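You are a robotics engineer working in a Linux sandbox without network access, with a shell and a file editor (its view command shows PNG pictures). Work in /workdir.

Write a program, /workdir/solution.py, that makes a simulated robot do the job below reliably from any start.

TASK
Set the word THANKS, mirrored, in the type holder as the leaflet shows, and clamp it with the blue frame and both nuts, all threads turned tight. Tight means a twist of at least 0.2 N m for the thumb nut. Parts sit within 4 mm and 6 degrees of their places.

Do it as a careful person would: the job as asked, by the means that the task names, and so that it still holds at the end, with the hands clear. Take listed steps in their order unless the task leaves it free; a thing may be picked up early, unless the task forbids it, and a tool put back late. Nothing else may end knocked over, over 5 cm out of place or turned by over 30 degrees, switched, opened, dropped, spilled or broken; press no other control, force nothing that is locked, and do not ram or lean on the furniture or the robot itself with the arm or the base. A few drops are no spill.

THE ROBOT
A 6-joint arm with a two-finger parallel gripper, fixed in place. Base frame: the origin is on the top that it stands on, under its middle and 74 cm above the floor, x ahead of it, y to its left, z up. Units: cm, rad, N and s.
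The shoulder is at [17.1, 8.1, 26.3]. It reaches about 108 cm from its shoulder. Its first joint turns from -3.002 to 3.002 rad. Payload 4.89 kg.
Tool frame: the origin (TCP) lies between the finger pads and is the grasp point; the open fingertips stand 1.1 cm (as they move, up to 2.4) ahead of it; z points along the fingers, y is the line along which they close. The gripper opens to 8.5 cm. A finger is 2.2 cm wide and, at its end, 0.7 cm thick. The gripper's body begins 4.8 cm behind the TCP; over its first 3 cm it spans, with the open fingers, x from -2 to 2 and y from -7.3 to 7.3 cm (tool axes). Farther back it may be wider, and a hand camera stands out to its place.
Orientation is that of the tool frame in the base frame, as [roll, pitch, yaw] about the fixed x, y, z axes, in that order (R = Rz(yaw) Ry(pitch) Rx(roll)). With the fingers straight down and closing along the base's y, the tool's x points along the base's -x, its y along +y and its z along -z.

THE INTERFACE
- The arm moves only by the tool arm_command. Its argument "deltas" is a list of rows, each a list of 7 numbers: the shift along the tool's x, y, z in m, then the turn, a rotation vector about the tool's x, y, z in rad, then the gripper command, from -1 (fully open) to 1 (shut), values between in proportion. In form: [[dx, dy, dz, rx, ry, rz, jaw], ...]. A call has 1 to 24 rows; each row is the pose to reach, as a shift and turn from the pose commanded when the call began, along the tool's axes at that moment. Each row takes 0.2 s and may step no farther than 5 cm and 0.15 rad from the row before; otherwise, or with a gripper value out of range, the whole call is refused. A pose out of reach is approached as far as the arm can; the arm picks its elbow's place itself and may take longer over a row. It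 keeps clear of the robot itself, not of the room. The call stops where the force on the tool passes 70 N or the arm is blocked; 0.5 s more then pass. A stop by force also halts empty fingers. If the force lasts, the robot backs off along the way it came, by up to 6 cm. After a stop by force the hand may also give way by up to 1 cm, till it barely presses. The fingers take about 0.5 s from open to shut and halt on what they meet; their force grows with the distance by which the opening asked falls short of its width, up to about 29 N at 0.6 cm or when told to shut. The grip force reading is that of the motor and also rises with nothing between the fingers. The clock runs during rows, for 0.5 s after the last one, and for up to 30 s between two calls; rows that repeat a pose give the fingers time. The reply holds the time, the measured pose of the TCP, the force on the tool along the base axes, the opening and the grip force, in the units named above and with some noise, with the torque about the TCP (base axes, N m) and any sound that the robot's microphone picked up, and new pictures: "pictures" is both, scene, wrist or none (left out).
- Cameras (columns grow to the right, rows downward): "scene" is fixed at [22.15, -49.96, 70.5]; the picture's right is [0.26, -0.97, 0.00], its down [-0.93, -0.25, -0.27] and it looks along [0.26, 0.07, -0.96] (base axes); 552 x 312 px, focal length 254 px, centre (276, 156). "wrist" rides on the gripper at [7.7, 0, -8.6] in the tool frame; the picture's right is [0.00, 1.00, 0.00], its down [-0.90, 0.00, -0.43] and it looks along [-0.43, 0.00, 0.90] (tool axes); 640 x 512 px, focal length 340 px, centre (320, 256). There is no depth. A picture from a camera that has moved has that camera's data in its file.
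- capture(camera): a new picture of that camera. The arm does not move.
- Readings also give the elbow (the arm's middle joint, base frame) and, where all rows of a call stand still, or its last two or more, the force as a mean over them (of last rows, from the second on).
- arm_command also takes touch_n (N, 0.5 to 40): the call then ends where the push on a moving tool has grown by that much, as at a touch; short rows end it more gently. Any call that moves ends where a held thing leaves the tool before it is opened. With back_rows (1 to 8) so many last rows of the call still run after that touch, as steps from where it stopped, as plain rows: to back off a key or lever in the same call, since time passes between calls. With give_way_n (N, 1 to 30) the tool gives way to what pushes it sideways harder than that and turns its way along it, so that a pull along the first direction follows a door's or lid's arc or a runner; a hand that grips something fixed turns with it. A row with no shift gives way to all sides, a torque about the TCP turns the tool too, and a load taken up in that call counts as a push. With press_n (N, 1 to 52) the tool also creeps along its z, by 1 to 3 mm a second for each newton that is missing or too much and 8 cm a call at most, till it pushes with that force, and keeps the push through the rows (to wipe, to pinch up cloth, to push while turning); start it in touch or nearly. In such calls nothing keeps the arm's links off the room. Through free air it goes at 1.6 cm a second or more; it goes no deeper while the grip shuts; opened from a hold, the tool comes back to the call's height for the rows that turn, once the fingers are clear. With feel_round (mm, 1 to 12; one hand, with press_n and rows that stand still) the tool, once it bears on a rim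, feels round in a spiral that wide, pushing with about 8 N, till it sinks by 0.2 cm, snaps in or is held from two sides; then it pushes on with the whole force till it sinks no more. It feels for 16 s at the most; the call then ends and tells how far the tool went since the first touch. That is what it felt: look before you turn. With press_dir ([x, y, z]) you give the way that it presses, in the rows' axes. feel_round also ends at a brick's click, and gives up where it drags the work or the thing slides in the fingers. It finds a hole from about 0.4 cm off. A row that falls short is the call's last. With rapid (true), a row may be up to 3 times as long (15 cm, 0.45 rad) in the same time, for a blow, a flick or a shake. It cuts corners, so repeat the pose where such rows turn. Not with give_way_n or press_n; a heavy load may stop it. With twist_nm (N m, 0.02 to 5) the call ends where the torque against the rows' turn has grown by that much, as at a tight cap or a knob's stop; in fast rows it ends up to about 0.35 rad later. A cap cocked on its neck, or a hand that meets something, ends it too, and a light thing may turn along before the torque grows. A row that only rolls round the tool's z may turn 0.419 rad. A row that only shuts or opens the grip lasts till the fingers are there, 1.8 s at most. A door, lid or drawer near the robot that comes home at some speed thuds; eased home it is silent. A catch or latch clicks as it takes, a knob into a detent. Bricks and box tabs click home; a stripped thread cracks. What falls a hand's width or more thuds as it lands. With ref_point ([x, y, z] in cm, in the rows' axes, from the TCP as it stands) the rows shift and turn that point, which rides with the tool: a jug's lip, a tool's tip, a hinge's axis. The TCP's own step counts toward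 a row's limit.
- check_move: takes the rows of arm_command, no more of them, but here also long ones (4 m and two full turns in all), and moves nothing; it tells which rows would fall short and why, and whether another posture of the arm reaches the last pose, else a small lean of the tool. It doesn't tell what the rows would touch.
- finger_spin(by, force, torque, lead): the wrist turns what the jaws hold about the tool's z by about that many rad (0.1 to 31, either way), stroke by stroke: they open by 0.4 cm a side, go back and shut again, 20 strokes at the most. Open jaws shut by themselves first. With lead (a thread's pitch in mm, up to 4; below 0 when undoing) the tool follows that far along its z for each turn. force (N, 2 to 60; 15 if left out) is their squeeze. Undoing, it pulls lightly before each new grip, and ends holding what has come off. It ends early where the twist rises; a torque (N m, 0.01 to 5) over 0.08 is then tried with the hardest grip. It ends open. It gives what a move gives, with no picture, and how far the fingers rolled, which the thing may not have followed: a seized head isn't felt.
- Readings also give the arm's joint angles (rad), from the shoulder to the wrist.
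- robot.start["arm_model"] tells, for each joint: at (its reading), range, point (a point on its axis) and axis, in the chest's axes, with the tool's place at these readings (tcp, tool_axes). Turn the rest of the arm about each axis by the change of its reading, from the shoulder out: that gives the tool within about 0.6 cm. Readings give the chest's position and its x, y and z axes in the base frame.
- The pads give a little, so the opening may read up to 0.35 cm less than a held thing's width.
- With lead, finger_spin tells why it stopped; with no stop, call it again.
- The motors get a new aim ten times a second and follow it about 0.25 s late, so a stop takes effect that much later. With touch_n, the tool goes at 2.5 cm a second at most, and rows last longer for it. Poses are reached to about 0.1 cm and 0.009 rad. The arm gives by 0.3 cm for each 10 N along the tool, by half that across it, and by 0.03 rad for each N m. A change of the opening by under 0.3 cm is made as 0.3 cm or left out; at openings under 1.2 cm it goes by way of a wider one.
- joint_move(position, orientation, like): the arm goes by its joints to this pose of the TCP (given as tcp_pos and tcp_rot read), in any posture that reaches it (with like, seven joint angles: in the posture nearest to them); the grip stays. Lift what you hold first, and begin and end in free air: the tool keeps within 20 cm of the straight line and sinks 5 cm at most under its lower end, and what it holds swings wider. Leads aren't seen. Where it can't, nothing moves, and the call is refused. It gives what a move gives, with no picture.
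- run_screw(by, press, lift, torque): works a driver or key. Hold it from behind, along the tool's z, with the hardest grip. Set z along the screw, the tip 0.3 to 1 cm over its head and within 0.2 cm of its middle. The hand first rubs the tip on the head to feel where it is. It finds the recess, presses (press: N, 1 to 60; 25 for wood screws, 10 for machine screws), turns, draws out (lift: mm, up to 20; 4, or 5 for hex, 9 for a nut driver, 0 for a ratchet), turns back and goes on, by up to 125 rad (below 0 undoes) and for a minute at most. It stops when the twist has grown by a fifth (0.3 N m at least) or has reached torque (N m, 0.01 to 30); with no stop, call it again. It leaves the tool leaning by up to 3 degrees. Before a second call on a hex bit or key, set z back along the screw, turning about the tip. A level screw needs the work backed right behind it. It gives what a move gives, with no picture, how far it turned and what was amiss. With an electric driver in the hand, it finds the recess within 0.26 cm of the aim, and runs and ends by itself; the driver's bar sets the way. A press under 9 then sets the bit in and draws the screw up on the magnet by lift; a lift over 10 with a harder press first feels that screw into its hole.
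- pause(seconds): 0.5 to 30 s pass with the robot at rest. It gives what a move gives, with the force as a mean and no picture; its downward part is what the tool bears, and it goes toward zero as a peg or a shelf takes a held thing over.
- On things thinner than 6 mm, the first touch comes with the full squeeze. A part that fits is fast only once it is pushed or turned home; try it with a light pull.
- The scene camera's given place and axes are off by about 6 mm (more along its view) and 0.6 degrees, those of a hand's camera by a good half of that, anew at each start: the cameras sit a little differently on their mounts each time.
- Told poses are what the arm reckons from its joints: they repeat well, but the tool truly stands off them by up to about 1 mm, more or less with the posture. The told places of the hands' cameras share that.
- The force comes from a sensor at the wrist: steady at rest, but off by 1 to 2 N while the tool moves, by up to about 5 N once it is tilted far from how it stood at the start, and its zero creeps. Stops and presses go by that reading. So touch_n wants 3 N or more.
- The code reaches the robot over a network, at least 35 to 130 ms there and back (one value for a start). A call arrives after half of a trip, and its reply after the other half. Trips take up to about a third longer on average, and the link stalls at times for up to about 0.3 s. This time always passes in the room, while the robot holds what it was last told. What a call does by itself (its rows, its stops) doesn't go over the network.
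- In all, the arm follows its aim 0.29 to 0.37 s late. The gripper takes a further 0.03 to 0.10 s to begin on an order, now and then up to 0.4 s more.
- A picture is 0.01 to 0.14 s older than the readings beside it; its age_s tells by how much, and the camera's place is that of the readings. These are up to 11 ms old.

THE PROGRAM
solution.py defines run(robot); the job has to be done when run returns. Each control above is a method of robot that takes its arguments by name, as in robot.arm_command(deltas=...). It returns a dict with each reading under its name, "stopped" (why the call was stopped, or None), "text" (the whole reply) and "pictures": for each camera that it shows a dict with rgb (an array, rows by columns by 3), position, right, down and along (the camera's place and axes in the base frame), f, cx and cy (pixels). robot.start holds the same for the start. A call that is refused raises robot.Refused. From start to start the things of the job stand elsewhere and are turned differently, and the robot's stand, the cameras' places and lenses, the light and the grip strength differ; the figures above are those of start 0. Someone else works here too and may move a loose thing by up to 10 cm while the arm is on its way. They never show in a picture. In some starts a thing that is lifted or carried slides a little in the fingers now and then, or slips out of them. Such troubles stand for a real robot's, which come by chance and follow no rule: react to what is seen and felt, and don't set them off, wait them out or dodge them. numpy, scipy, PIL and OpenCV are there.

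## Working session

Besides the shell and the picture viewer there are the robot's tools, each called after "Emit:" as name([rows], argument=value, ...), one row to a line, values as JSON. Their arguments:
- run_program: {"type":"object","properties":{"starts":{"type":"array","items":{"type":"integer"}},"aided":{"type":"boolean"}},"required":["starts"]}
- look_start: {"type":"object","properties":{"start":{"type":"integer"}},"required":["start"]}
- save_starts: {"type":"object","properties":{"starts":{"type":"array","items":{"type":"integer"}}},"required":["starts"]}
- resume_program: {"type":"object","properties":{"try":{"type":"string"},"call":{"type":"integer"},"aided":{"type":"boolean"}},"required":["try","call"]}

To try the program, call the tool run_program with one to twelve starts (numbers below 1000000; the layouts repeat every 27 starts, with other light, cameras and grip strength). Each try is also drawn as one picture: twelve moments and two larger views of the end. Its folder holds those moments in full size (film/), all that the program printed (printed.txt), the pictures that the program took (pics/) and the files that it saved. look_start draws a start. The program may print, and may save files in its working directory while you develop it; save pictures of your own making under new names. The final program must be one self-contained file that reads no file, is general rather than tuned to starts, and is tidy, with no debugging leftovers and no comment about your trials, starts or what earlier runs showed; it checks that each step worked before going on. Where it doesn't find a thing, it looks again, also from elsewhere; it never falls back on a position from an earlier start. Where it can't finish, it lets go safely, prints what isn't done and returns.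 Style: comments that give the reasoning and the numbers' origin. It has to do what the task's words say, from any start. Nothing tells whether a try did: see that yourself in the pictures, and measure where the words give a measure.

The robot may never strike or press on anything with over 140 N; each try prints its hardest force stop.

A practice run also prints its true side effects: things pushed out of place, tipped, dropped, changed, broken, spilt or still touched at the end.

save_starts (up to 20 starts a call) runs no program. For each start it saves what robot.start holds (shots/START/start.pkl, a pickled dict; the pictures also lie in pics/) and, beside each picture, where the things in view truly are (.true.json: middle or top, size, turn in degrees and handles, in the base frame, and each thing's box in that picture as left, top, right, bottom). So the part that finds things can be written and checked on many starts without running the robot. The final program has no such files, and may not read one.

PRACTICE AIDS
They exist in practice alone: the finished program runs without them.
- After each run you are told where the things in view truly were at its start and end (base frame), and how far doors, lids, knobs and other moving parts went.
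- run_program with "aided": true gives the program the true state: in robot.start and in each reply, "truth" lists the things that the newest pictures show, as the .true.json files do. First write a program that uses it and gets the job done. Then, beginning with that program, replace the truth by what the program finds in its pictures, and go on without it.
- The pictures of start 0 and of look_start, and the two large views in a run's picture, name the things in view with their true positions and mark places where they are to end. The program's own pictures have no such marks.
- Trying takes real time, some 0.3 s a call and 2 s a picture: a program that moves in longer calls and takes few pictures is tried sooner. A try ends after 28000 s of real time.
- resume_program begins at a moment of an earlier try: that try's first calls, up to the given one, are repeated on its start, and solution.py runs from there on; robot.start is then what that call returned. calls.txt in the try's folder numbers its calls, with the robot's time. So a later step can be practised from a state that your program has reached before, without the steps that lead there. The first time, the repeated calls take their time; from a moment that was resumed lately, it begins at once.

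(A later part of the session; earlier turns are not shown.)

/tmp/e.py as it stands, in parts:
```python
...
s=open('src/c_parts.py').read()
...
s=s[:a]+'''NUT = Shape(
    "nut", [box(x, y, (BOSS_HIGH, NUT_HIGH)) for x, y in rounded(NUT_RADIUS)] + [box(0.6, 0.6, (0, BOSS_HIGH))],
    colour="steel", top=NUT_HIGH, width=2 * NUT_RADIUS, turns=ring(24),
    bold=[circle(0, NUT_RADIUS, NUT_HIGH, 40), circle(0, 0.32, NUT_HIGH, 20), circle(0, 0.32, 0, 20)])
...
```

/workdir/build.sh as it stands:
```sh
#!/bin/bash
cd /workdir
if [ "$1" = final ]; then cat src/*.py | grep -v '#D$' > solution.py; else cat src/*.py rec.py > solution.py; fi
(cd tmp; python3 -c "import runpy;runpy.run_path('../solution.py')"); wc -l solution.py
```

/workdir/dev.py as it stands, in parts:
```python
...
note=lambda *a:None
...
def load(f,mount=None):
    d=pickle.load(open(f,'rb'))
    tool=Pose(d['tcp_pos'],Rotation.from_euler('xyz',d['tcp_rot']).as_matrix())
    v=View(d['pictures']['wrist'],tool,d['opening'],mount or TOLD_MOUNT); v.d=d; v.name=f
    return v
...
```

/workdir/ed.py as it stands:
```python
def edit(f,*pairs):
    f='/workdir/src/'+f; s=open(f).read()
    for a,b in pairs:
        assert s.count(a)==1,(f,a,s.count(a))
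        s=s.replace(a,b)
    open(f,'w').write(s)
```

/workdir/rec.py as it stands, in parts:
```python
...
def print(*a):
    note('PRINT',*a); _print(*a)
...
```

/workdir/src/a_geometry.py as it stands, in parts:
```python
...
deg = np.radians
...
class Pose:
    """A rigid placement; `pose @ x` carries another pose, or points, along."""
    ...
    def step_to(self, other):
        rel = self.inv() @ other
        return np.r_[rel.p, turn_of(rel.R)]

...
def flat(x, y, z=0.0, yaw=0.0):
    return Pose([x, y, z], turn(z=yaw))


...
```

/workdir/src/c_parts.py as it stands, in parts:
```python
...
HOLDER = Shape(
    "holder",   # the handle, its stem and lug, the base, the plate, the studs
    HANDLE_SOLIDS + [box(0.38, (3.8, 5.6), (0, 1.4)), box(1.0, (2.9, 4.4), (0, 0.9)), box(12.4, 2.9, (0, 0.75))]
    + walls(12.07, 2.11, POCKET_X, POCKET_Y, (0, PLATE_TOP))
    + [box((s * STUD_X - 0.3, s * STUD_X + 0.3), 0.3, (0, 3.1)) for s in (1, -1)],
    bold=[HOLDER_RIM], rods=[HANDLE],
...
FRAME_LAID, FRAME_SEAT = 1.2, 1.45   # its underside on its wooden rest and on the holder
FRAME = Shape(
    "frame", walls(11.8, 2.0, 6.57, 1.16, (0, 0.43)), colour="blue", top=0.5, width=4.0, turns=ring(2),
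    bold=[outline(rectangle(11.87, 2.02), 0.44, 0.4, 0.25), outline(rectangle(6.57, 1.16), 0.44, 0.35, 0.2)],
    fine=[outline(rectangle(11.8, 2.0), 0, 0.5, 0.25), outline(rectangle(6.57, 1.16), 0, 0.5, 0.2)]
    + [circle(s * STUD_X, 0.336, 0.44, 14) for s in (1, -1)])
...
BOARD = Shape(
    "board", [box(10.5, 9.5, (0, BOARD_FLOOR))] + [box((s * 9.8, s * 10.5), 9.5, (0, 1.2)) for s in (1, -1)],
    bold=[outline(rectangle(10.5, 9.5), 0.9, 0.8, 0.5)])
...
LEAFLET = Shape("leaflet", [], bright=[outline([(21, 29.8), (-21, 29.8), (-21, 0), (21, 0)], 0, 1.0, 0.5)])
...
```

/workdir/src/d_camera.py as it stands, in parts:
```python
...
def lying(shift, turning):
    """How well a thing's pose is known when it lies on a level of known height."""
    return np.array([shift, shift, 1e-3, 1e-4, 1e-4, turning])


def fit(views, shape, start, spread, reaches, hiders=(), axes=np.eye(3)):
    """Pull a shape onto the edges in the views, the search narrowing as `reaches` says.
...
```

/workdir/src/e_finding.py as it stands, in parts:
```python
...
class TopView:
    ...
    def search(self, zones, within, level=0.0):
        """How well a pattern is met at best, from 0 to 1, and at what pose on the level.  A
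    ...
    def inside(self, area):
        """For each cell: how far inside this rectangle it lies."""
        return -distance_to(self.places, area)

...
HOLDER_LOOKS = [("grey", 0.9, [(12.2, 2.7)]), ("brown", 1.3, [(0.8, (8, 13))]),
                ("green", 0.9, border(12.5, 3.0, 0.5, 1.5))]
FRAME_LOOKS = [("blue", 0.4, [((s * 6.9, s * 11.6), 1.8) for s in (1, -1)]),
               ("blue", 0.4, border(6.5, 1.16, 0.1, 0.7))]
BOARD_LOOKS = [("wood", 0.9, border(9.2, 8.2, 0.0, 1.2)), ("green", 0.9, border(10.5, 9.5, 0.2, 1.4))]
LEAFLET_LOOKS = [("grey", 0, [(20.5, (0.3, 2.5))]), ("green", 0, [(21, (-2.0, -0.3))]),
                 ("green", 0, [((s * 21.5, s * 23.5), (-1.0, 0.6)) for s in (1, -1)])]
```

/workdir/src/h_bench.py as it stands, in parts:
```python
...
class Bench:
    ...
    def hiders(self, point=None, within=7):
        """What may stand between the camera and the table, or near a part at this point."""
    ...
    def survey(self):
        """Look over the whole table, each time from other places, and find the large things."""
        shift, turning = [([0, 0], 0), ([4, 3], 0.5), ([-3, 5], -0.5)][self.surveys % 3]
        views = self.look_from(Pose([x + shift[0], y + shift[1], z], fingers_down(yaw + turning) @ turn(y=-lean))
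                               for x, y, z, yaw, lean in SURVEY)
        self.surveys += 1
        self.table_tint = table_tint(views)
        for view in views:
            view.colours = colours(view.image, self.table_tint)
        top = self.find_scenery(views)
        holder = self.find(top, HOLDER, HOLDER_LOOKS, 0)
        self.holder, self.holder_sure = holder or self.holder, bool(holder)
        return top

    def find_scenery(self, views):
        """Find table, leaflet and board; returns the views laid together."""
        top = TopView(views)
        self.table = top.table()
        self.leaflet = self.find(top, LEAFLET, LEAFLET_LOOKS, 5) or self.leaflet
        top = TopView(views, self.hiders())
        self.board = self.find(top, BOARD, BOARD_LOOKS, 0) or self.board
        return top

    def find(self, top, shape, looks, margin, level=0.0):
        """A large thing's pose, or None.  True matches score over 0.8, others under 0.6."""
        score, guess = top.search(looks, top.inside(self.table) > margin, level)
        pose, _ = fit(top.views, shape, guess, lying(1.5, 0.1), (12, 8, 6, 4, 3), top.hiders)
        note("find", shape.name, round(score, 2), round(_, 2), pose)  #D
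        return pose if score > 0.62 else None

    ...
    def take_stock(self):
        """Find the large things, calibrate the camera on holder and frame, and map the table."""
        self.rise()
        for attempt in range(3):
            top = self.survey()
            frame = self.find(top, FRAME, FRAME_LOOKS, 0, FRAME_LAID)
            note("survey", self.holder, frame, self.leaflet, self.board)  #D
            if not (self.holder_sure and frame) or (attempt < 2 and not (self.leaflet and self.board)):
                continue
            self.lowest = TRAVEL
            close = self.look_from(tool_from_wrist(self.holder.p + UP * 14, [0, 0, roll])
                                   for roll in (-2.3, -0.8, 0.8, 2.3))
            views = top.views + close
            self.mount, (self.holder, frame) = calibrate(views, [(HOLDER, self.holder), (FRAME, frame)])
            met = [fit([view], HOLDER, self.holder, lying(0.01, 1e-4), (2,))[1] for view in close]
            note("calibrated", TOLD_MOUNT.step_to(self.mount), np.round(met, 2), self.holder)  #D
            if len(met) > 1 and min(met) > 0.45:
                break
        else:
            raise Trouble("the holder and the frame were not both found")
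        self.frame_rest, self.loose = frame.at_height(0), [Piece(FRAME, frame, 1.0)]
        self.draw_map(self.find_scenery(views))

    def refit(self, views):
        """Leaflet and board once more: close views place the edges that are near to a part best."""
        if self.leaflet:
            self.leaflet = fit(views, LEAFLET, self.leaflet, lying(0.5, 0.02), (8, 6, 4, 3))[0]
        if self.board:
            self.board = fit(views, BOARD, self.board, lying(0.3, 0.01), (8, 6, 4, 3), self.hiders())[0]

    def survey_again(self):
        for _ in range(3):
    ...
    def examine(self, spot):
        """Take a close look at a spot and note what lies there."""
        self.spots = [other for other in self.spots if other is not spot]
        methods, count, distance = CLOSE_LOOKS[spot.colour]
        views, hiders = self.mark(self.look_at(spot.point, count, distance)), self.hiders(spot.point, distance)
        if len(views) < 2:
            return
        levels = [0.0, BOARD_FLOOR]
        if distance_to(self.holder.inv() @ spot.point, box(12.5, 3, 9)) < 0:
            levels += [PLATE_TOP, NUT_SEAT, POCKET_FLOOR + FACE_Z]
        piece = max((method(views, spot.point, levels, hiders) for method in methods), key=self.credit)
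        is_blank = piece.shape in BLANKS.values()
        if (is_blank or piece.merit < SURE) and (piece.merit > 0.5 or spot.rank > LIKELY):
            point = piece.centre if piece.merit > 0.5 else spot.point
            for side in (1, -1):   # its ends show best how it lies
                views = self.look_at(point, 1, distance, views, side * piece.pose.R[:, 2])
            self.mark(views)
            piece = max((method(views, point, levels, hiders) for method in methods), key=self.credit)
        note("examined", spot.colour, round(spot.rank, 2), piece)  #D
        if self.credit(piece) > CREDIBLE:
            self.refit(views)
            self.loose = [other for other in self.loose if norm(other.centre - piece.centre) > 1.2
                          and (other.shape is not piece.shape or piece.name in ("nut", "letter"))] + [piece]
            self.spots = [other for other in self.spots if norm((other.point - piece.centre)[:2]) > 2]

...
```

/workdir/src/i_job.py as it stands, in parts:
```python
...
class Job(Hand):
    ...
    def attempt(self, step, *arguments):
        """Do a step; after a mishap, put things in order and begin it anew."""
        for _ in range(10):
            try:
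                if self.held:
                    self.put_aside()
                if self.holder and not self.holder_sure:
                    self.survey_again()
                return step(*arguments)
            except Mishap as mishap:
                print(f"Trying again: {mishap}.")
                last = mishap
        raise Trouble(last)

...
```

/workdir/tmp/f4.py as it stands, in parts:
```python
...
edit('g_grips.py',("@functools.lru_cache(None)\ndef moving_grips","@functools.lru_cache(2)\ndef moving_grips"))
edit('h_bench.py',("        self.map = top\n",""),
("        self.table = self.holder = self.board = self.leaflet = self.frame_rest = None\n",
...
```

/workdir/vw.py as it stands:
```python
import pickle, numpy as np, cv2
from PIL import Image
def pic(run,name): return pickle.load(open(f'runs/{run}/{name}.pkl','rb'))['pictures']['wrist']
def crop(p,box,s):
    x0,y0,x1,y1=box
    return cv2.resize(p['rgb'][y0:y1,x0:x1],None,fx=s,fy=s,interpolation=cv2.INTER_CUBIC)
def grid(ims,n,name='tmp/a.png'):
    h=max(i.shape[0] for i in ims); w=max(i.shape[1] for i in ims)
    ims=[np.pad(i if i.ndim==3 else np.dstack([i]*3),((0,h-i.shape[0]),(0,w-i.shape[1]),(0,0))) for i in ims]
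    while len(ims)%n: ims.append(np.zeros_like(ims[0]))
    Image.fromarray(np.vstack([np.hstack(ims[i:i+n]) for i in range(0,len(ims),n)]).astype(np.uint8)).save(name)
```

```bash
cd /workdir; awk '/STEP setting the spacer/,/STEP laying/' runs/033_start152/notes.txt | cut -c1-220; echo; grep -h "find leaflet" runs/033_start152/notes.txt runs/033_start125/notes.txt; echo; awk '/STEP setting the spacer/,/STEP laying/' runs/033_start125/notes.txt | cut -c1-220; grep -h twist runs/033*/notes.txt
```

```text
323 STEP setting the spacer 580.9
330 examined steel 1.02 nut@(30.5,-51.0,-0.00 y-167 t0) m0.89
336 examined steel 0.95 nut@(19.3,-19.3,-0.00 y-12 t0) m0.86
347 examined steel 0.7 spacer@(2.6,-86.4,0.00 y137 t0) m0.67
347 push spacer@(2.6,-86.4,0.00 y137 t0) m0.67
347 PRINT Trying again: the spacer lay where the fingers could not grip it.
364 examined steel 0.84 spacer@(2.6,-86.4,0.00 y137 t0) m0.71
364 push spacer@(2.6,-86.4,0.00 y137 t0) m0.71
364 PRINT Trying again: the spacer lay where the fingers could not grip it.
383 examined steel 0.61 spacer@(2.6,-86.4,0.00 y137 t0) m0.73
383 push spacer@(2.6,-86.4,0.00 y137 t0) m0.73
383 PRINT Trying again: the spacer lay where the fingers could not grip it.
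396 examined steel 0.77 spacer@(2.6,-86.4,0.00 y135 t0) m0.72
396 push spacer@(2.6,-86.4,0.00 y135 t0) m0.72
396 PRINT Trying again: the spacer lay where the fingers could not grip it.
408 examined steel 0.81 spacer@(2.6,-86.4,0.00 y136 t0) m0.75
408 plan spacer@(2.6,-86.4,0.00 y136 t0) m0.75 slant 8 1.2 2.9 (22.0,-45.2,0.00 y0 t0)
412 hover spacer 0.9 0.9 [0.02 -0.03 -0.00 -0.00 0.00 0.48]
419 gripped False 1.2 1.2
421 STOPPED stopped in row 3: the held thing left the tool; the commanded pose is now the measured one [2.45, -86.58, 17.35] 0.0
423 PRINT Trying again: the spacer slipped out of the fingers.
436 examined steel 0.76 spacer@(2.7,-86.3,0.00 y136 t0) m0.72
436 plan spacer@(2.7,-86.3,0.00 y136 t0) m0.72 slant 7 1.2 2.9 (22.0,-45.2,0.00 y0 t0)
439 hover spacer 0.9 0.9 [-0.00 -0.02 -0.00 -0.00 -0.00 0.12]
446 gripped False 1.2 1.2
453 put down [0.06 0.05 0.20 0.29 0.06 0.31]
462 examined steel 2.0 spacer@(22.0,-45.1,0.00 y0 t0) m0.71
462 plan spacer@(22.0,-45.1,0.00 y0 t0) m0.71 slant 0 2.2 3.9000000000000004 None
465 hover spacer 0.62 0.62 [-0.02 -0.03 -0.00 -0.00 -0.00 0.35]
472 gripped False 2.21 2.2
473 STOPPED stopped in row 5: the held thing left the tool; the commanded pose is now the measured one [22.65, -45.15, 8.22] 0.0
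475 PRINT Trying again: the spacer slipped out of the fingers.
493 examined steel 0.99 spacer@(21.8,-46.0,0.59 y74 t90) m0.72
493 plan spacer@(21.8,-46.0,0.59 y74 t90) m0.72 slant 52 2.2 3.1 (22.8,-61.6,0.00 y-90 t0)
496 hover spacer 0.64 0.64 [0.00 0.04 -0.08 -0.39 0.02 0.00]
503 gripped False 2.23 2.2
509 put down [0.01 0.07 0.02 0.07 0.11 -0.14]
523 examined steel 2.0 spacer@(22.9,-61.6,0.00 y86 t0) m0.69
523 plan spacer@(22.9,-61.6,0.00 y86 t0) m0.69 slant 0 2.2 3.9000000000000004 None
526 hover spacer 0.68 0.68 [0.01 -0.03 -0.00 -0.00 0.00 1.60]
533 gripped False 2.21 2.2
535 STOPPED stopped in row 9: the held thing left the tool; the commanded pose is now the measured one [17.62, -57.52, 8.04] 0.0
537 PRINT Trying again: the spacer slipped out of the fingers.
555 examined steel 0.71 spacer@(18.5,-58.8,0.00 y45 t0) m0.67
555 plan spacer@(18.5,-58.8,0.00 y45 t0) m0.67 slant 0 2.2 3.9000000000000004 None
558 hover spacer 0.76 0.76 [0.01 -0.01 -0.00 0.00 0.00 0.11]
565 gripped False 2.21 2.2
568 spacer [0.04 -0.08]
571 holder 0.89 [-0.01 -0.01 0.02]
577 holder 0.81 [-0.01 0.01 0.02]
583 closed up [0.10 0.02 0.01] [0.4, -1.5, -0.5]
589 lowered [-0.03 -0.08 0.50] [0.2, -0.2, 0.1]
592 holder 0.81 [0.00 -0.01 -0.11]
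598 closed up [0.10 -0.02 0.03] [0.7, -0.8, -0.6]
604 lowered [-0.00 -0.05 0.73] [-2.6, -0.4, 0.9]
607 holder 0.81 [0.02 -0.02 0.12]
613 closed up [0.07 -0.01 0.11] [0.9, -1.7, -0.3]
619 lowered [-0.03 0.01 0.07] [0.7, -0.4, 0.8]
622 holder 0.73 [-0.04 0.02 -0.05]
622 left spacer 1.0 [0.00 0.00 0.00 0.00 0.00 0.00]
622 STEP laying the frame on 1235.7

16 find leaflet 0.97 0.63 (3.8,-44.3,0.00 y100 t0)
24 find leaflet 0.95 0.83 (3.9,-44.3,-0.00 y100 t0)
16 find leaflet 0.97 0.42 (4.6,-44.1,-0.00 y100 t0)
24 find leaflet 0.96 0.86 (3.9,-44.3,0.00 y100 t0)

377 STEP setting the spacer 713.5
384 examined steel 1.02 nut@(30.4,-51.0,-0.00 y-38 t0) m0.80
396 examined steel 0.96 spacer@(2.6,-86.3,-0.00 y136 t0) m0.70
396 plan spacer@(2.6,-86.3,-0.00 y136 t0) m0.70 slant 15 2.2 3.9000000000000004 (22.8,-62.0,0.00 y90 t0)
400 hover spacer 0.47 0.47 [0.02 -0.02 -0.00 0.00 0.00 -1.31]
407 gripped False 2.2 2.2
412 put down [-0.01 -0.02 0.00 -0.11 -0.11 0.03]
421 examined steel 2.0 spacer@(22.8,-62.0,-0.00 y89 t0) m0.71
421 plan spacer@(22.8,-62.0,-0.00 y89 t0) m0.71 slant 0 2.2 3.9000000000000004 None
424 hover spacer 0.68 0.68 [-0.01 0.00 -0.00 -0.00 0.00 1.82]
431 gripped False 2.2 2.2
435 spacer [-0.09 -0.63]
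438 holder 0.67 [-0.01 -0.06 0.26]
444 holder 0.82 [0.01 0.03 -0.17]
450 closed up [0.06 0.03 0.02] [1.6, -0.7, -0.5]
456 lowered [-0.05 -0.03 -0.00] [-1.6, -1.2, 0.4]
459 holder 0.86 [-0.01 0.01 -0.11]
459 left spacer 1.0 [0.00 0.00 0.00 0.00 0.00 0.00]
459 STEP laying the frame on 873.9
525 STOPPED the twist at the wrist rose to the torque asked for [12.48, -42.96, 4.69] 3.84
525 spin [12.48 -42.96 4.69] gers rolled: 6.632; strokes: 5; stopped: the twist at the wrist rose to the torque asked for
589 STOPPED the twist at the wrist rose to the torque asked for [13.25, -63.76, 4.9] 3.84
589 spin [13.25 -63.76 4.90] gers rolled: 3.159; strokes: 4; stopped: the twist at the wrist rose to the torque asked for
603 twist [0.21 0.46] 37.8
620 twist [0.14 0.21 0.22 0.28 0.30] 37.7
520 STOPPED the twist at the wrist rose to the torque asked for [32.66, -63.44, 4.92] 3.8
520 spin [32.66 -63.44 4.92] ngers rolled: 3.56; strokes: 4; stopped: the twist at the wrist rose to the torque asked for
550 STOPPED the twist at the wrist rose to the torque asked for [33.16, -42.52, 4.79] 3.88
550 spin [33.16 -42.52 4.79] ers rolled: 17.349; strokes: 8; stopped: the twist at the wrist rose to the torque asked for
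564 twist [0.21 0.10 0.44] 43.0
581 twist [0.10 0.16 0.22 0.23 0.31] 44.2
562 STOPPED the twist at the wrist rose to the torque asked for [42.19, -29.42, 4.66] 3.93
562 spin [42.19 -29.42 4.66] ers rolled: 17.942; strokes: 8; stopped: the twist at the wrist rose to the torque asked for
600 STOPPED the twist at the wrist rose to the torque asked for [21.36, -29.0, 4.67] 3.84
600 spin [21.36 -29.00 4.67] ngers rolled: 4.52; strokes: 4; stopped: the twist at the wrist rose to the torque asked for
615 twist [0.23 0.30] 32.3
632 twist [0.10 0.10 0.14 0.22 0.30] 32.3
519 STOPPED the twist at the wrist rose to the torque asked for [18.74, -52.5, 4.77] 3.85
519 spin [18.74 -52.50 4.77] gers rolled: 4.887; strokes: 4; stopped: the twist at the wrist rose to the torque asked for
550 STOPPED the twist at the wrist rose to the torque asked for [39.47, -54.23, 4.89] 3.85
550 spin [39.47 -54.23 4.89] gers rolled: 2.269; strokes: 3; stopped: the twist at the wrist rose to the torque asked for
564 twist [0.27 0.47] 35.9
580 twist [0.06 0.18 0.23 0.33] 35.8
509 STOPPED the twist at the wrist rose to the torque asked for [34.21, -63.57, 4.93] 3.82
509 spin [34.21 -63.57 4.93] gers rolled: 3.508; strokes: 4; stopped: the twist at the wrist rose to the torque asked for
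540 STOPPED the twist at the wrist rose to the torque asked for [33.6, -42.74, 4.76] 3.86
540 spin [33.60 -42.74 4.76] gers rolled: 0.803; strokes: 2; stopped: the twist at the wrist rose to the torque asked for
554 twist [0.16 0.29] 40.5
571 twist [0.10 0.17 0.19 0.27 0.30] 41.3
410 STOPPED the twist at the wrist rose to the torque asked for [14.85, -53.72, 4.68] 3.84
410 spin [14.85 -53.72 4.68] gers rolled: 4.835; strokes: 4; stopped: the twist at the wrist rose to the torque asked for
449 STOPPED the twist at the wrist rose to the torque asked for [35.66, -55.5, 4.66] 3.84
449 spin [35.66 -55.50 4.66] gers rolled: 2.217; strokes: 3; stopped: the twist at the wrist rose to the torque asked for
464 twist [0.26 0.21 0.29] 28.9
479 twist [0.20 0.21 0.31] 28.8
783 STOPPED the twist at the wrist rose to the torque asked for [13.23, -63.82, 4.72] 3.84
783 spin [13.23 -63.82 4.72] gers rolled: 6.318; strokes: 5; stopped: the twist at the wrist rose to the torque asked for
801 twist [0.02 0.04 -0.01 0.03 0.03 0.03 0.00] 28.5
803 STOPPED the twist at the wrist rose to the torque asked for [12.45, -42.95, 4.7] 3.84
803 spin [12.45 -42.95 4.70] gers rolled: 2.321; strokes: 3; stopped: the twist at the wrist rose to the torque asked for
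821 twist [0.22 0.21 0.27 0.16 0.06 0.15 0.00] 27.9
838 twist [0.13 0.15 0.21 0.10 0.32] 28.5
447 STOPPED the twist at the wrist rose to the torque asked for [28.9, -62.07, 4.73] 3.81
447 spin [28.90 -62.07 4.73] gers rolled: 3.159; strokes: 4; stopped: the twist at the wrist rose to the torque asked for
539 STOPPED the twist at the wrist rose to the torque asked for [25.47, -41.55, 4.88] 3.87
539 spin [25.47 -41.55 4.88] gers rolled: 2.199; strokes: 3; stopped: the twist at the wrist rose to the torque asked for
552 twist [0.28] 42.8
567 twist [0.21 0.22 0.33] 42.9
434 STOPPED the twist at the wrist rose to the torque asked for [34.32, -51.54, 4.85] 3.96
434 spin [34.32 -51.54 4.85] gers rolled: 1.868; strokes: 3; stopped: the twist at the wrist rose to the torque asked for
473 STOPPED the twist at the wrist rose to the torque asked for [13.53, -51.5, 4.6] 3.84
473 spin [13.53 -51.50 4.60] ers rolled: 14.783; strokes: 7; stopped: the twist at the wrist rose to the torque asked for
492 twist [0.18 0.24 0.28 0.07 0.13 0.24 0.00] 24.7
511 twist [0.12 0.19 0.22 0.27 0.24 0.30 0.00] 25.2
461 STOPPED the twist at the wrist rose to the torque asked for [34.3, -72.39, 4.91] 3.8
461 spin [34.30 -72.39 4.91] gers rolled: 3.944; strokes: 4; stopped: the twist at the wrist rose to the torque asked for
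500 STOPPED the twist at the wrist rose to the torque asked for [29.56, -51.97, 4.82] 3.89
500 spin [29.56 -51.97 4.82] gers rolled: 2.217; strokes: 3; stopped: the twist at the wrist rose to the torque asked for
516 twist [0.25 0.13 0.52] 42.9
531 twist [0.20 0.11 0.30] 42.1
485 STOPPED the twist at the wrist rose to the torque asked for [26.63, -65.88, 4.86] 3.83
485 spin [26.63 -65.88 4.86] gers rolled: 3.543; strokes: 4; stopped: the twist at the wrist rose to the torque asked for
516 STOPPED the twist at the wrist rose to the torque asked for [27.12, -45.1, 4.8] 3.89
516 spin [27.12 -45.10 4.80] gers rolled: 3.875; strokes: 4; stopped: the twist at the wrist rose to the torque asked for
534 twist [0.16 0.26 0.17 0.09 0.16 0.24 0.00] 25.0
552 twist [0.13 0.11 0.18 0.23 0.28 0.26 0.00] 24.5
457 STOPPED the twist at the wrist rose to the torque asked for [34.89, -57.01, 4.77] 3.84
457 spin [34.89 -57.01 4.77] gers rolled: 3.176; strokes: 4; stopped: the twist at the wrist rose to the torque asked for
502 twist [0.21 0.45] 33.6
520 twist [0.07 0.07 0.07 0.10 0.17 0.17 0.00] 33.5
522 STOPPED the twist at the wrist rose to the torque asked for [29.77, -36.7, 4.72] 3.84
522 spin [29.77 -36.70 4.72] ingers rolled: 0.0; strokes: 2; stopped: the twist at the wrist rose to the torque asked for
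537 twist [0.24 0.27 0.37] 34.0
```

View /workdir/runs/033_start152/film.png

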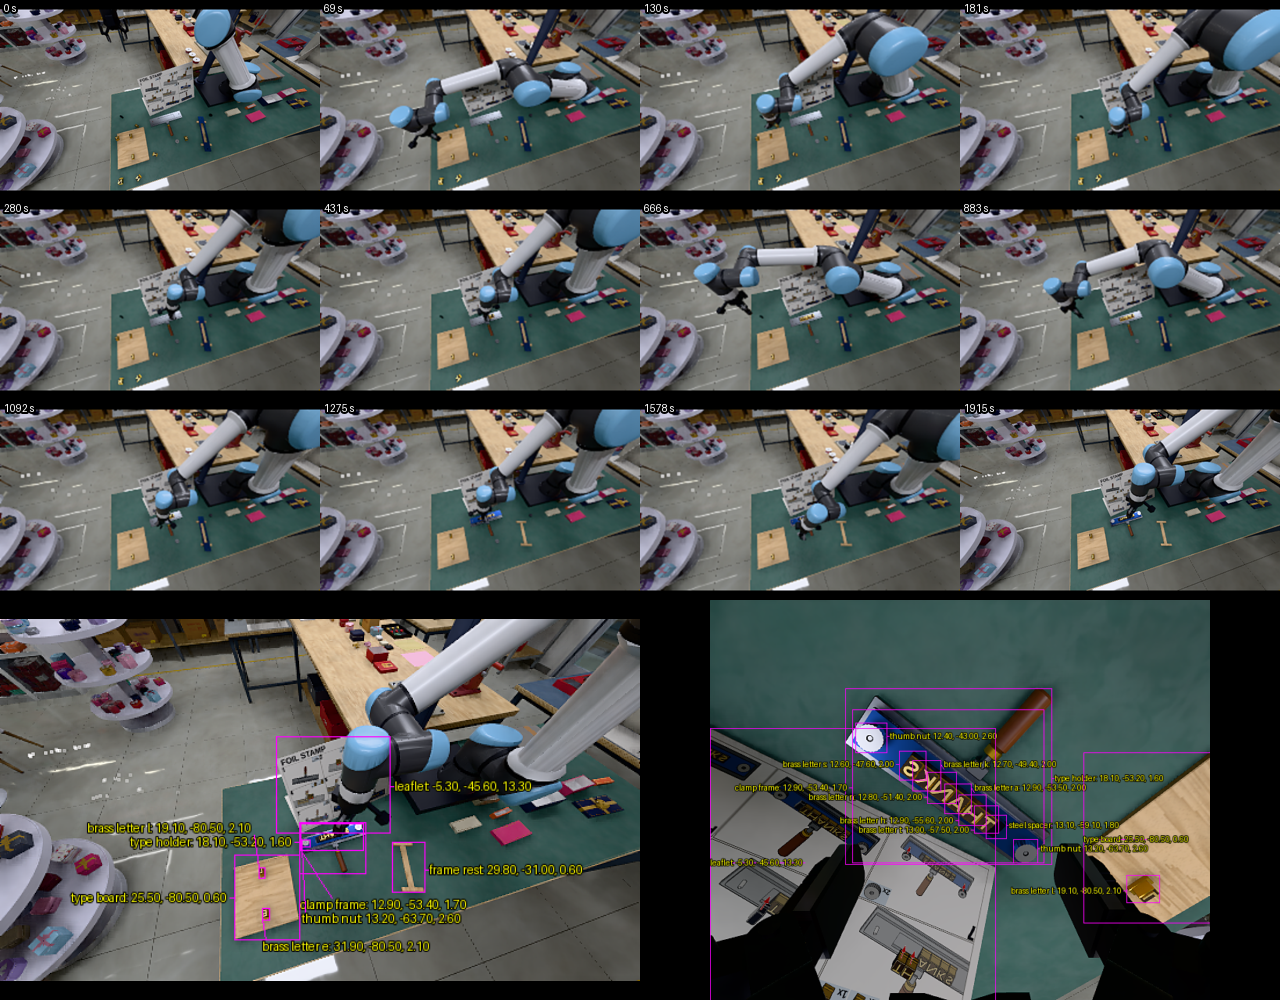

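```bash
cd /workdir && cat dev.py; cat > tmp/k1.py <<'E'
import sys; sys.path.insert(0,'/workdir')
import pickle,glob,numpy as np
for f in sorted(glob.glob('/workdir/runs/033_start152/v*.pkl')):
    d=pickle.load(open(f,'rb')); s=d['state']; l=s['leaflet']
    if l: 
        cur=(np.round(l[0][:2],1).tolist(), round(np.degrees(np.arctan2(l[1][1,0],l[1][0,0])),1))
        if cur!=globals().get('prev'): print(f[-8:],cur)
        prev=cur
E
python3 tmp/k1.py; grep -n "SHORT\|STOPPED" runs/033_start152/notes.txt | head -20
```

```text
"""offline helpers"""
import glob, pickle, os, sys, time
from PIL import Image
from vw import grid
src=''.join(open(f).read() for f in sorted(glob.glob('/workdir/src/*.py')))
note=lambda *a:None
exec(compile(src,'solution_all','exec'))
def load(f,mount=None):
    d=pickle.load(open(f,'rb'))
    tool=Pose(d['tcp_pos'],Rotation.from_euler('xyz',d['tcp_rot']).as_matrix())
    v=View(d['pictures']['wrist'],tool,d['opening'],mount or TOLD_MOUNT); v.d=d; v.name=f
    return v
def gam(a): return (255*(np.clip(a,0,255)/255.)**0.75).astype(np.uint8)
def overlay(v,items,s=2,bx=None):
    x0,y0,x1,y1=bx or (0,0,640,512)
    im=cv2.resize(gam(v.image[y0:y1,x0:x1]),None,fx=s,fy=s,interpolation=cv2.INTER_CUBIC)
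    for shape,pose in items:
        P=pose@shape.edges[:,:3]; P=P[~hidden(P,v.camera.p,placed(pose,shape.hides)+v.hand)]
        for u in (v.project(P)-[x0,y0]+0.5)*s-0.5:
            if abs(u).max()<1e4: cv2.circle(im,(int(u[0]*16),int(u[1]*16)),8,(255,0,0),-1,cv2.LINE_AA,4)
    return im
def around(v,p,h=50):
    u=np.clip(v.project(p).astype(int),h,[640-h,512-h]); return (u[0]-h,u[1]-h,u[0]+h,u[1]+h)
def truths(run):
    T={}
    for f in sorted(glob.glob(run+'/v*_s*.pkl')):
        for t in pickle.load(open(f,'rb'))['truth']:
            T[t['name'] if 'nut' not in t['name'] else ('nut',round(t['centre'][0]/3),round(t['centre'][1]/3))]=t
    return T
def tpose(t):
    n=t['name']; p=flat(*t['centre'][:2],t['foot_top_z'][0],deg(t['yaw']))
    if n=='type holder': return p@Pose([0,-5.25,0])
    if n=='type board': return p@flat(0,0,0,np.pi/2)
    if n=='leaflet': return p@Pose([0,-9.65,0])
    return p
RUNS=[f'runs/008_start{s}' for s in (2,5,9,10,11,13,14,18,22,23,26)]
def mount_of(run): return Pose(*pickle.load(open(run+'/mount.pk','rb')))
def closeups(run):
    m=mount_of(run); tt=table_tint([load(f) for f in sorted(glob.glob(run+'/v*_s?.pkl'))]); out={}
    for f in sorted(glob.glob(run+'/v*_p*.pkl')):
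        tag=f.split('_p')[-1][:-5]; v=load(f,m); v.colours=colours(v.image,tt); out.setdefault(tag,[]).append(v)
    for tag,V in out.items():
        t=[t for t in V[-1].d['truth'] if t['name'].split()[-1]==tag]
        if t: yield tag,V,min(t,key=lambda t:norm(np.array(t['centre'])-V[-1].tool.p))
def rec(run,n):
    run=run if run.startswith('runs/') else 'runs/'+run
    f=f'{run}/v{n:04d}.pkl'; d=pickle.load(open(f,'rb')); v=load(f,Pose(*d['mount']))
    if d['tint'] is not None: v.colours=colours(v.image,d['tint'])
    v.holder=d['holder'] and Pose(*d['holder']); v.held=None
    if d['held']:
        sh=dict(SORTS,nut=NUT,frame=FRAME)[d['held'][0]]; v.held=Piece(sh,v.tool@Pose(*d['held'][1:]))
    return v
class _FakeRobot:
    def __init__(s,d): s.start=d
def bench_of(run):
    """A bench as after take_stock's map, from a run's first views."""
    run=run if run.startswith('runs/') else 'runs/'+run
    n=[int(l.split()[0]) for l in open(run+'/notes.txt') if ' calibrated ' in l][-1]
    fs=sorted(glob.glob(run+'/v*.pkl')); later=[f for f in fs if int(f[-8:-4])>n][0]; d=pickle.load(open(later,'rb'))
    b=Job(_FakeRobot(d)); b.mount=Pose(*d['mount']); b.table_tint=d['tint']; b.holder=Pose(*d['holder'])
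    views=[load(f,b.mount) for f in fs if int(f[-8:-4])<=n]
    for v in views: v.colours=colours(v.image,b.table_tint)
    top=b.find_scenery(views); fr=b.find(top,FRAME,FRAME_LOOKS,0,FRAME_LAID)
    b.frame_rest,b.loose,b.lowest=fr.at_height(0),[Piece(FRAME,fr,1.0)],TRAVEL
    b.draw_map(top); b.views=views
    return b
def state_bench(run,n):
    """A bench with the state recorded with view n."""
    run=run if run.startswith('runs/') else 'runs/'+run
    d=pickle.load(open(f'{run}/v{n:04d}.pkl','rb')); st=d['state']; P=lambda q:q and Pose(*q)
    b=Job(_FakeRobot(d)); b.mount=Pose(*d['mount']); b.table_tint=d['tint']; b.holder=P(d['holder'])
    b.board,b.leaflet,b.frame_rest,b.lowest=P(st['board']),P(st['leaflet']),P(st['frame_rest']),TRAVEL
    def sh(name,half): return min(BLANKS.values(),key=lambda s:abs(s.half-half)) if name=='letter' else dict(SORTS,nut=NUT,frame=FRAME)[name]
    b.loose,b.set=[[Piece(sh(a,h),Pose(p,R),0.8) for a,h,p,R in st[k]] for k in ('loose','set')]
    first=[rec(run,int(f[-8:-4])) for f in sorted(glob.glob(run+'/v*.pkl'))[:7]]
    for v in first: v.remount(b.mount); v.colours=colours(v.image,b.table_tint)
    top=TopView(first); b.map=top
    t=top.table()
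    if t.shape==(2,2): b.table=t
    else: b.on_table=t
    b.table_room=top.depth_in(top.share("green", 0) > 0.4); b.floor_room=top.depth_in(b.floor(top) > 0.4)
    return b
def views_of(run,lo,hi):
    run=run if run.startswith('runs/') else 'runs/'+run
    return [rec(run,n) for n in sorted(int(f[-8:-4]) for f in glob.glob(run+'/v*.pkl')) if lo<=n<=hi]
def fm(p): return '%s@(%.1f,%.1f,%.2f y%.0f t%.0f) m%.2f'%(p.name,*p.pose.p,np.degrees(p.pose.yaw),np.degrees(p.pose.tilt),p.merit)
def sheet(ims,f,w=4):
    ims=list(ims)
    while len(ims)%w: ims.append(ims[0]*0)
    Image.fromarray(np.vstack([np.hstack(ims[i:i+w]) for i in range(0,len(ims),w)])).save(f)
def parts_im(v,c,bx,s=2):
    m=v.parts[c][bx[1]:bx[3],bx[0]:bx[2]]; im=np.dstack([(m>0)*255,(m==0)*120+(m>0)*255,(m==0)*120]).astype(np.uint8)
    return cv2.resize(im,None,fx=s,fy=s,interpolation=cv2.INTER_NEAREST)
0018.pkl ([3.8, -44.3], np.float64(100.5))
0026.pkl ([3.9, -44.3], np.float64(100.3))
0034.pkl ([3.9, -44.6], np.float64(100.3))
0051.pkl ([3.9, -44.7], np.float64(100.2))
0074.pkl ([3.9, -44.3], np.float64(100.3))
0172.pkl ([3.8, -44.3], np.float64(100.4))
0339.pkl ([4.0, -44.4], np.float64(100.3))
0349.pkl ([4.2, -45.9], np.float64(100.1))
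0366.pkl ([4.3, -46.0], np.float64(100.3))
0385.pkl ([5.1, -46.0], np.float64(100.7))
0398.pkl ([5.2, -46.0], np.float64(100.8))
0412.pkl ([5.4, -46.0], np.float64(101.2))
0439.pkl ([5.9, -46.1], np.float64(101.9))
0465.pkl ([4.9, -46.5], np.float64(101.5))
0496.pkl ([4.8, -47.1], np.float64(100.8))
0526.pkl ([4.7, -46.8], np.float64(100.9))
0558.pkl ([4.8, -46.9], np.float64(100.9))
0733.pkl ([4.7, -46.5], np.float64(100.8))
0757.pkl ([4.7, -46.6], np.float64(100.9))
131:421 STOPPED stopped in row 3: the held thing left the tool; the commanded pose is now the measured one [2.45, -86.58, 17.35] 0.0
142:473 STOPPED stopped in row 5: the held thing left the tool; the commanded pose is now the measured one [22.65, -45.15, 8.22] 0.0
153:535 STOPPED stopped in row 9: the held thing left the tool; the commanded pose is now the measured one [17.62, -57.52, 8.04] 0.0
201:709 STOPPED stopped in row 5: the held thing left the tool; the commanded pose is now the measured one [20.22, -19.49, 8.08] 0.0
221:783 STOPPED the twist at the wrist rose to the torque asked for [13.23, -63.82, 4.72] 3.84
227:803 STOPPED the twist at the wrist rose to the torque asked for [12.45, -42.95, 4.7] 3.84
```

```bash
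cd /workdir && ls runs/033_start152 | grep -v '^v0' ; ls runs | wc -l; ls runs | tr '\n' ' '; ls shots | head -3; ls shots/1 shots/1/pics; cat > tmp/k2.py <<'E'
import sys; sys.path.insert(0,'/workdir')
import json,glob,numpy as np
for s in range(27):
    for f in glob.glob(f'/workdir/shots/{s}/pics/*scene*.true.json'):
        d=json.load(open(f)); d=d if isinstance(d,list) else d.get('things',d)
        print(s,[(t['centre'],t['yaw']) for t in d if t['name'] in('leaflet',)],[(t['centre'],t['yaw']) for t in d if t['name'] in('type board',)])
E
python3 tmp/k2.py
```

```text
calls.txt
film
film.png
notes.txt
pics
printed.txt
solution.py
87
004_start0 005_start0 006_start13 007_start24 008_start10 008_start11 008_start13 008_start14 008_start17 008_start18 008_start2 008_start22 008_start23 008_start26 008_start5 008_start9 009_start24 010_start24 011_start24 012_start24 013_start24 014_start24 015_start24 016_start0 016_start1 016_start3 016_start4 017_start3 018_start1 019_start10 019_start13 019_start17 019_start2 019_start27 019_start3 019_start4 019_start5 020_start0 021_start5 022_start12 022_start13 022_start14 022_start16 022_start17 022_start18 022_start26 022_start9 023_start15 023_start19 023_start20 023_start21 023_start25 023_start6 023_start7 023_start8 024_start15 024_start19 024_start20 024_start21 024_start25 024_start6 024_start7 024_start8 025_start100 025_start101 025_start102 025_start103 025_start104 025_start105 025_start106 025_start107 025_start108 025_start109 025_start110 025_start111 033_start125 033_start147 033_start148 033_start149 033_start150 033_start151 033_start152 033_start153 033_start154 033_start155 033_start156 033_start157 0
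1
10
shots/1:
pics
start.pkl

shots/1/pics:
000_scene.json
000_scene.png
000_scene.true.json
000_wrist.json
000_wrist.png
000_wrist.true.json
0 [] []
1 [] []
2 [([-0.2, -58.0, 13.3], 91.0)] []
3 [([-3.4, -65.4, 13.3], 93.0)] []
4 [([-3.5, -56.0, 13.3], 89.0)] [([31.1, -77.6, 0.6], 89.0)]
5 [([-4.1, -48.6, 13.3], 92.0)] []
6 [] []
7 [] []
8 [] []
9 [] []
10 [] []
11 [] []
12 [([-0.5, -61.3, 13.3], 88.0)] []
13 [] []
14 [] []
15 [([-6.1, -52.7, 13.3], 104.0)] []
16 [] []
17 [([-5.6, -46.0, 13.3], 100.0)] []
18 [([-2.8, -50.6, 13.3], 93.0)] [([29.7, -80.0, 0.6], 90.0)]
19 [([-2.9, -68.3, 13.3], 98.0)] []
20 [([0.0, -57.7, 13.3], 88.0)] []
21 [([-4.2, -66.4, 13.3], 88.0)] []
22 [] []
23 [([-3.4, -72.1, 13.3], 88.0)] []
24 [([2.3, -51.6, 13.3], 81.0)] []
25 [] []
26 [([-4.2, -48.6, 13.3], 91.0)] []
```

```bash
cd /workdir && cat > tmp/k3.py <<'E'
import sys; sys.path.insert(0,'/workdir')
import os; os.chdir('/workdir')
from dev import *
T={2:(-0.2,-58.0,91),3:(-3.4,-65.4,93),4:(-3.5,-56,89),5:(-4.1,-48.6,92),12:(-0.5,-61.3,88),15:(-6.1,-52.7,104),17:(-5.6,-46,100),18:(-2.8,-50.6,93),19:(-2.9,-68.3,98),20:(0,-57.7,88),21:(-4.2,-66.4,88),23:(-3.4,-72.1,88),24:(2.3,-51.6,81),26:(-4.2,-48.6,91),13:(3.4,-49.9,88),14:(-0.7,-61.4,90),16:(-4.2,-54.3,85),22:(2.6,-52.3,93)}
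B={17:(25.5,-80.5,90),12:(30.5,-80.5,90),14:(35.5,-80.5,90),15:(26.3,-77.5,91),16:(30.5,-80.5,90),18:(29.7,-80,90),19:(25.4,-81.4,108),20:(34.7,-91.4,94),21:(30.5,-80.5,90),22:(35.5,-75.5,90)}
for run in sorted(glob.glob('runs/033*')):
    s=int(run.split('start')[1])%27
    tp=flat(*T[s][:2],0,deg(T[s][2]))@Pose([0,-9.65,0]); out=[];ob=[]
    n=[int(l.split()[0]) for l in open(run+'/notes.txt') if ' calibrated ' in l][-1]
    for f in sorted(glob.glob(run+'/v*.pkl')):
        if int(f[-8:-4])<=n: continue
        st=pickle.load(open(f,'rb'))['state']; e=tp.step_to(Pose(*st['leaflet']))[[0,1,5]]*[1,1,57.3]; out.append(e)
        if s in B: ob.append(np.r_[st['board'][0][:2]-B[s][:2],(np.degrees(Pose(*st['board']).yaw)-B[s][2]+45)%90-45])
    out=np.array(out); ob=np.array(ob)
    print(run[-3:],'first',out[0].round(2),'worst',abs(out).max(0).round(2),'| board',*( [ob[0].round(2),abs(ob).max(0).round(2)] if len(ob) else []))
E
python3 tmp/k3.py
```

```text
125 first [0.03 0.04 0.23] worst [0.15 0.11 0.5 ] | board [-0.03  0.07 -0.17] [0.12 0.21 0.49]
147 first [0.06 0.02 0.47] worst [1.74 0.8  0.69] | board [-0.04  0.1  -0.03] [0.44 0.3  0.59]
148 first [-0.03 -0.07 -0.39] worst [0.94 0.32 0.51] | board
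149 first [ 0.    0.02 -0.07] worst [0.2  0.09 0.21] | board [-0.06  0.11  0.06] [0.15 0.25 0.72]
150 first [-0.03 -0.02 -0.24] worst [1.25 0.12 0.89] | board [ 0.04  0.15 -0.4 ] [0.19 0.36 0.66]
151 first [ 0.1  -0.04  0.39] worst [0.1  0.04 0.39] | board [-0.08  0.08 -0.01] [0.16 0.2  0.28]
152 first [0.01 0.04 0.34] worst [2.94 1.64 1.86] | board [ 0.04  0.04 -0.16] [0.18 0.29 0.62]
153 first [0.04 0.01 0.21] worst [1.28 0.67 1.88] | board [-0.08  0.12 -0.15] [0.17 0.26 0.36]
154 first [ 0.01  0.   -0.1 ] worst [0.37 0.09 0.41] | board [0.04 0.13 0.06] [0.19 0.2  0.14]
155 first [ 0.03 -0.01 -0.45] worst [0.15 0.06 0.45] | board [-0.17  0.18 -0.43] [0.46 0.85 0.64]
156 first [-0.04 -0.01  0.22] worst [0.16 0.11 0.24] | board [-0.1   0.06 -0.06] [0.17 0.48 0.43]
157 first [ 0.01 -0.05 -0.2 ] worst [0.16 0.06 0.2 ] | board [ 0.05  0.12 -0.22] [0.08 0.34 0.27]
```

```bash
cd /workdir && cp -r src src_bak8 && cat > tmp/e1.py <<'E'
import sys; sys.path.insert(0,'/workdir')
from ed import edit
edit('h_bench.py',
('''    def refit(self, views):
        """Leaflet and board once more: close views place the edges that are near to a part best."""
        if self.leaflet:
            self.leaflet = fit(views, LEAFLET, self.leaflet, lying(0.5, 0.02), (8, 6, 4, 3))[0]
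        if self.board:
            self.board = fit(views, BOARD, self.board, lying(0.3, 0.01), (8, 6, 4, 3), self.hiders())[0]

''',''),
('''            self.refit(views)
''',''),
('''self.find(top, LEAFLET, LEAFLET_LOOKS, 5) or''','''self.find(top, LEAFLET, LEAFLET_LOOKS, self.leaflet, margin=5) or'''),
('''self.find(top, BOARD, BOARD_LOOKS, 0) or''','''self.find(top, BOARD, BOARD_LOOKS, self.board) or'''),
('''self.find(top, HOLDER, HOLDER_LOOKS, 0)''','''self.find(top, HOLDER, HOLDER_LOOKS, self.holder)'''),
('''self.find(top, FRAME, FRAME_LOOKS, 0, FRAME_LAID)''','''self.find(top, FRAME, FRAME_LOOKS, level=FRAME_LAID)'''),
('''    def find(self, top, shape, looks, margin, level=0.0):
        """A large thing's pose, or None.  True matches score over 0.8, others under 0.6."""
        score, guess = top.search(looks, top.inside(self.table) > margin, level)
        pose, _ = fit(top.views, shape, guess, lying(1.5, 0.1), (12, 8, 6, 4, 3), top.hiders)
        note("find", shape.name, round(score, 2), round(_, 2), pose)  #D
''','''    def find(self, top, shape, looks, last=None, margin=0.0, level=0.0):
        """A large thing's pose, or None.  True matches score over 0.8, others under 0.6.
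        If it has not moved, its `last` pose may be the better start for the fit."""
        score, guess = top.search(looks, top.inside(self.table) > margin, level)
        fits = [fit(top.views, shape, start, lying(1.5, 0.1), (12, 8, 6, 4, 3), top.hiders)
                for start in (guess, last) if start]
        pose, _ = max(fits, key=lambda result: result[1])
        note("find", shape.name, round(score, 2), round(_, 2), pose)  #D
'''))
edit('i_job.py',('''        for _ in range(10):
            try:''','''        for _ in range(12):
            try:'''))
E
python3 tmp/e1.py && sed -i 's/b.find(top,FRAME,FRAME_LOOKS,0,FRAME_LAID)/b.find(top,FRAME,FRAME_LOOKS,level=FRAME_LAID)/' dev.py && ./build.sh && grep -c "find leaflet" runs/0{19,22,23,24,25,33}*/notes.txt | grep -v ':[02]$'; cat inj.py; ls
```

```text
2075 solution.py
runs/019_start10/notes.txt:1
runs/019_start13/notes.txt:1
runs/019_start17/notes.txt:1
runs/019_start27/notes.txt:1
runs/019_start3/notes.txt:8
runs/019_start4/notes.txt:3
runs/022_start13/notes.txt:1
runs/022_start14/notes.txt:1
runs/022_start16/notes.txt:5
runs/022_start17/notes.txt:1
runs/022_start26/notes.txt:1
runs/022_start9/notes.txt:1
runs/023_start15/notes.txt:1
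runs/023_start20/notes.txt:1
runs/023_start21/notes.txt:3
runs/023_start25/notes.txt:1
runs/023_start6/notes.txt:1
runs/023_start7/notes.txt:1
runs/023_start8/notes.txt:1
runs/024_start15/notes.txt:3
runs/024_start19/notes.txt:3
runs/024_start20/notes.txt:5
runs/024_start21/notes.txt:3
runs/024_start25/notes.txt:1
runs/024_start6/notes.txt:3
runs/024_start7/notes.txt:3
runs/025_start100/notes.txt:3
runs/025_start101/notes.txt:1
runs/025_start103/notes.txt:1
runs/025_start104/notes.txt:1
runs/025_start105/notes.txt:1
runs/025_start106/notes.txt:1
runs/025_start107/notes.txt:1
runs/025_start109/notes.txt:8
runs/025_start111/notes.txt:6
runs/033_start150/notes.txt:3

# ---- practice only: let carried pieces fall near the holder
_go=Bench.go; _dropped=set(); _lot=[None]; P_DROP=0.75; FAR=11
def _dropping(self,target):
    if _lot[0] is None and self.holder: _lot[0]=np.random.default_rng(int(abs(self.holder.p[0]*1000+self.holder.p[1]*77)))
    import inspect
    caller=inspect.stack()[1].function
    tag=self.held and (self.held.name,len(self.set))
    if self.held and caller in ('set_sort','set_frame','set_nut') and tag not in _dropped:
        _dropped.add(tag)
        if _lot[0].random()<P_DROP:
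            d=_lot[0].uniform(0,FAR); a=_lot[0].uniform(0,6.3)
            way=sweep(self.arm.tool,target,0.5)
            near=[p for p in way if norm(p.p-target.p)<=d+0.5]
            via=near[0] if self.held.name!='spacer' else target.shifted([0.4*d*np.cos(a),0.4*d*np.sin(a),0])
            _go(self,via)
            note('X DROP',self.held.name,(self.holder.inv()@self.arm.tool@self.held.pose).p)
            self.arm.set_opening(self.arm.opening+1.0); self.arm.line(self.arm.tool.shifted(UP*1.5)); self.arm.set_opening(0)
            self.move(self.arm.tool.shifted(UP*0.2),1)
    _go(self,target)
Bench.go=_dropping
base0.py
base1.py
build.sh
cal0.py
cal1.py
dev.py
ed.py
exp1.py
exp2.py
exp3.py
exp_body.py
exp_drop.py
exp_feel.py
exp_nut.py
exp_s3.py
exphead.py
fit0.py
gl.py
gl2.py
inj.py
kin.py
lay.py
layouts.pk
mklay.py
mont.py
pics
rec.py
runs
shots
show.py
sol_dev_012.py
solution.py
src
src_bak1
src_bak2
src_bak3
src_bak4
src_bak5
src_bak6
src_bak7
src_bak8
start0
t_arm.py
tmp
vw.py
```

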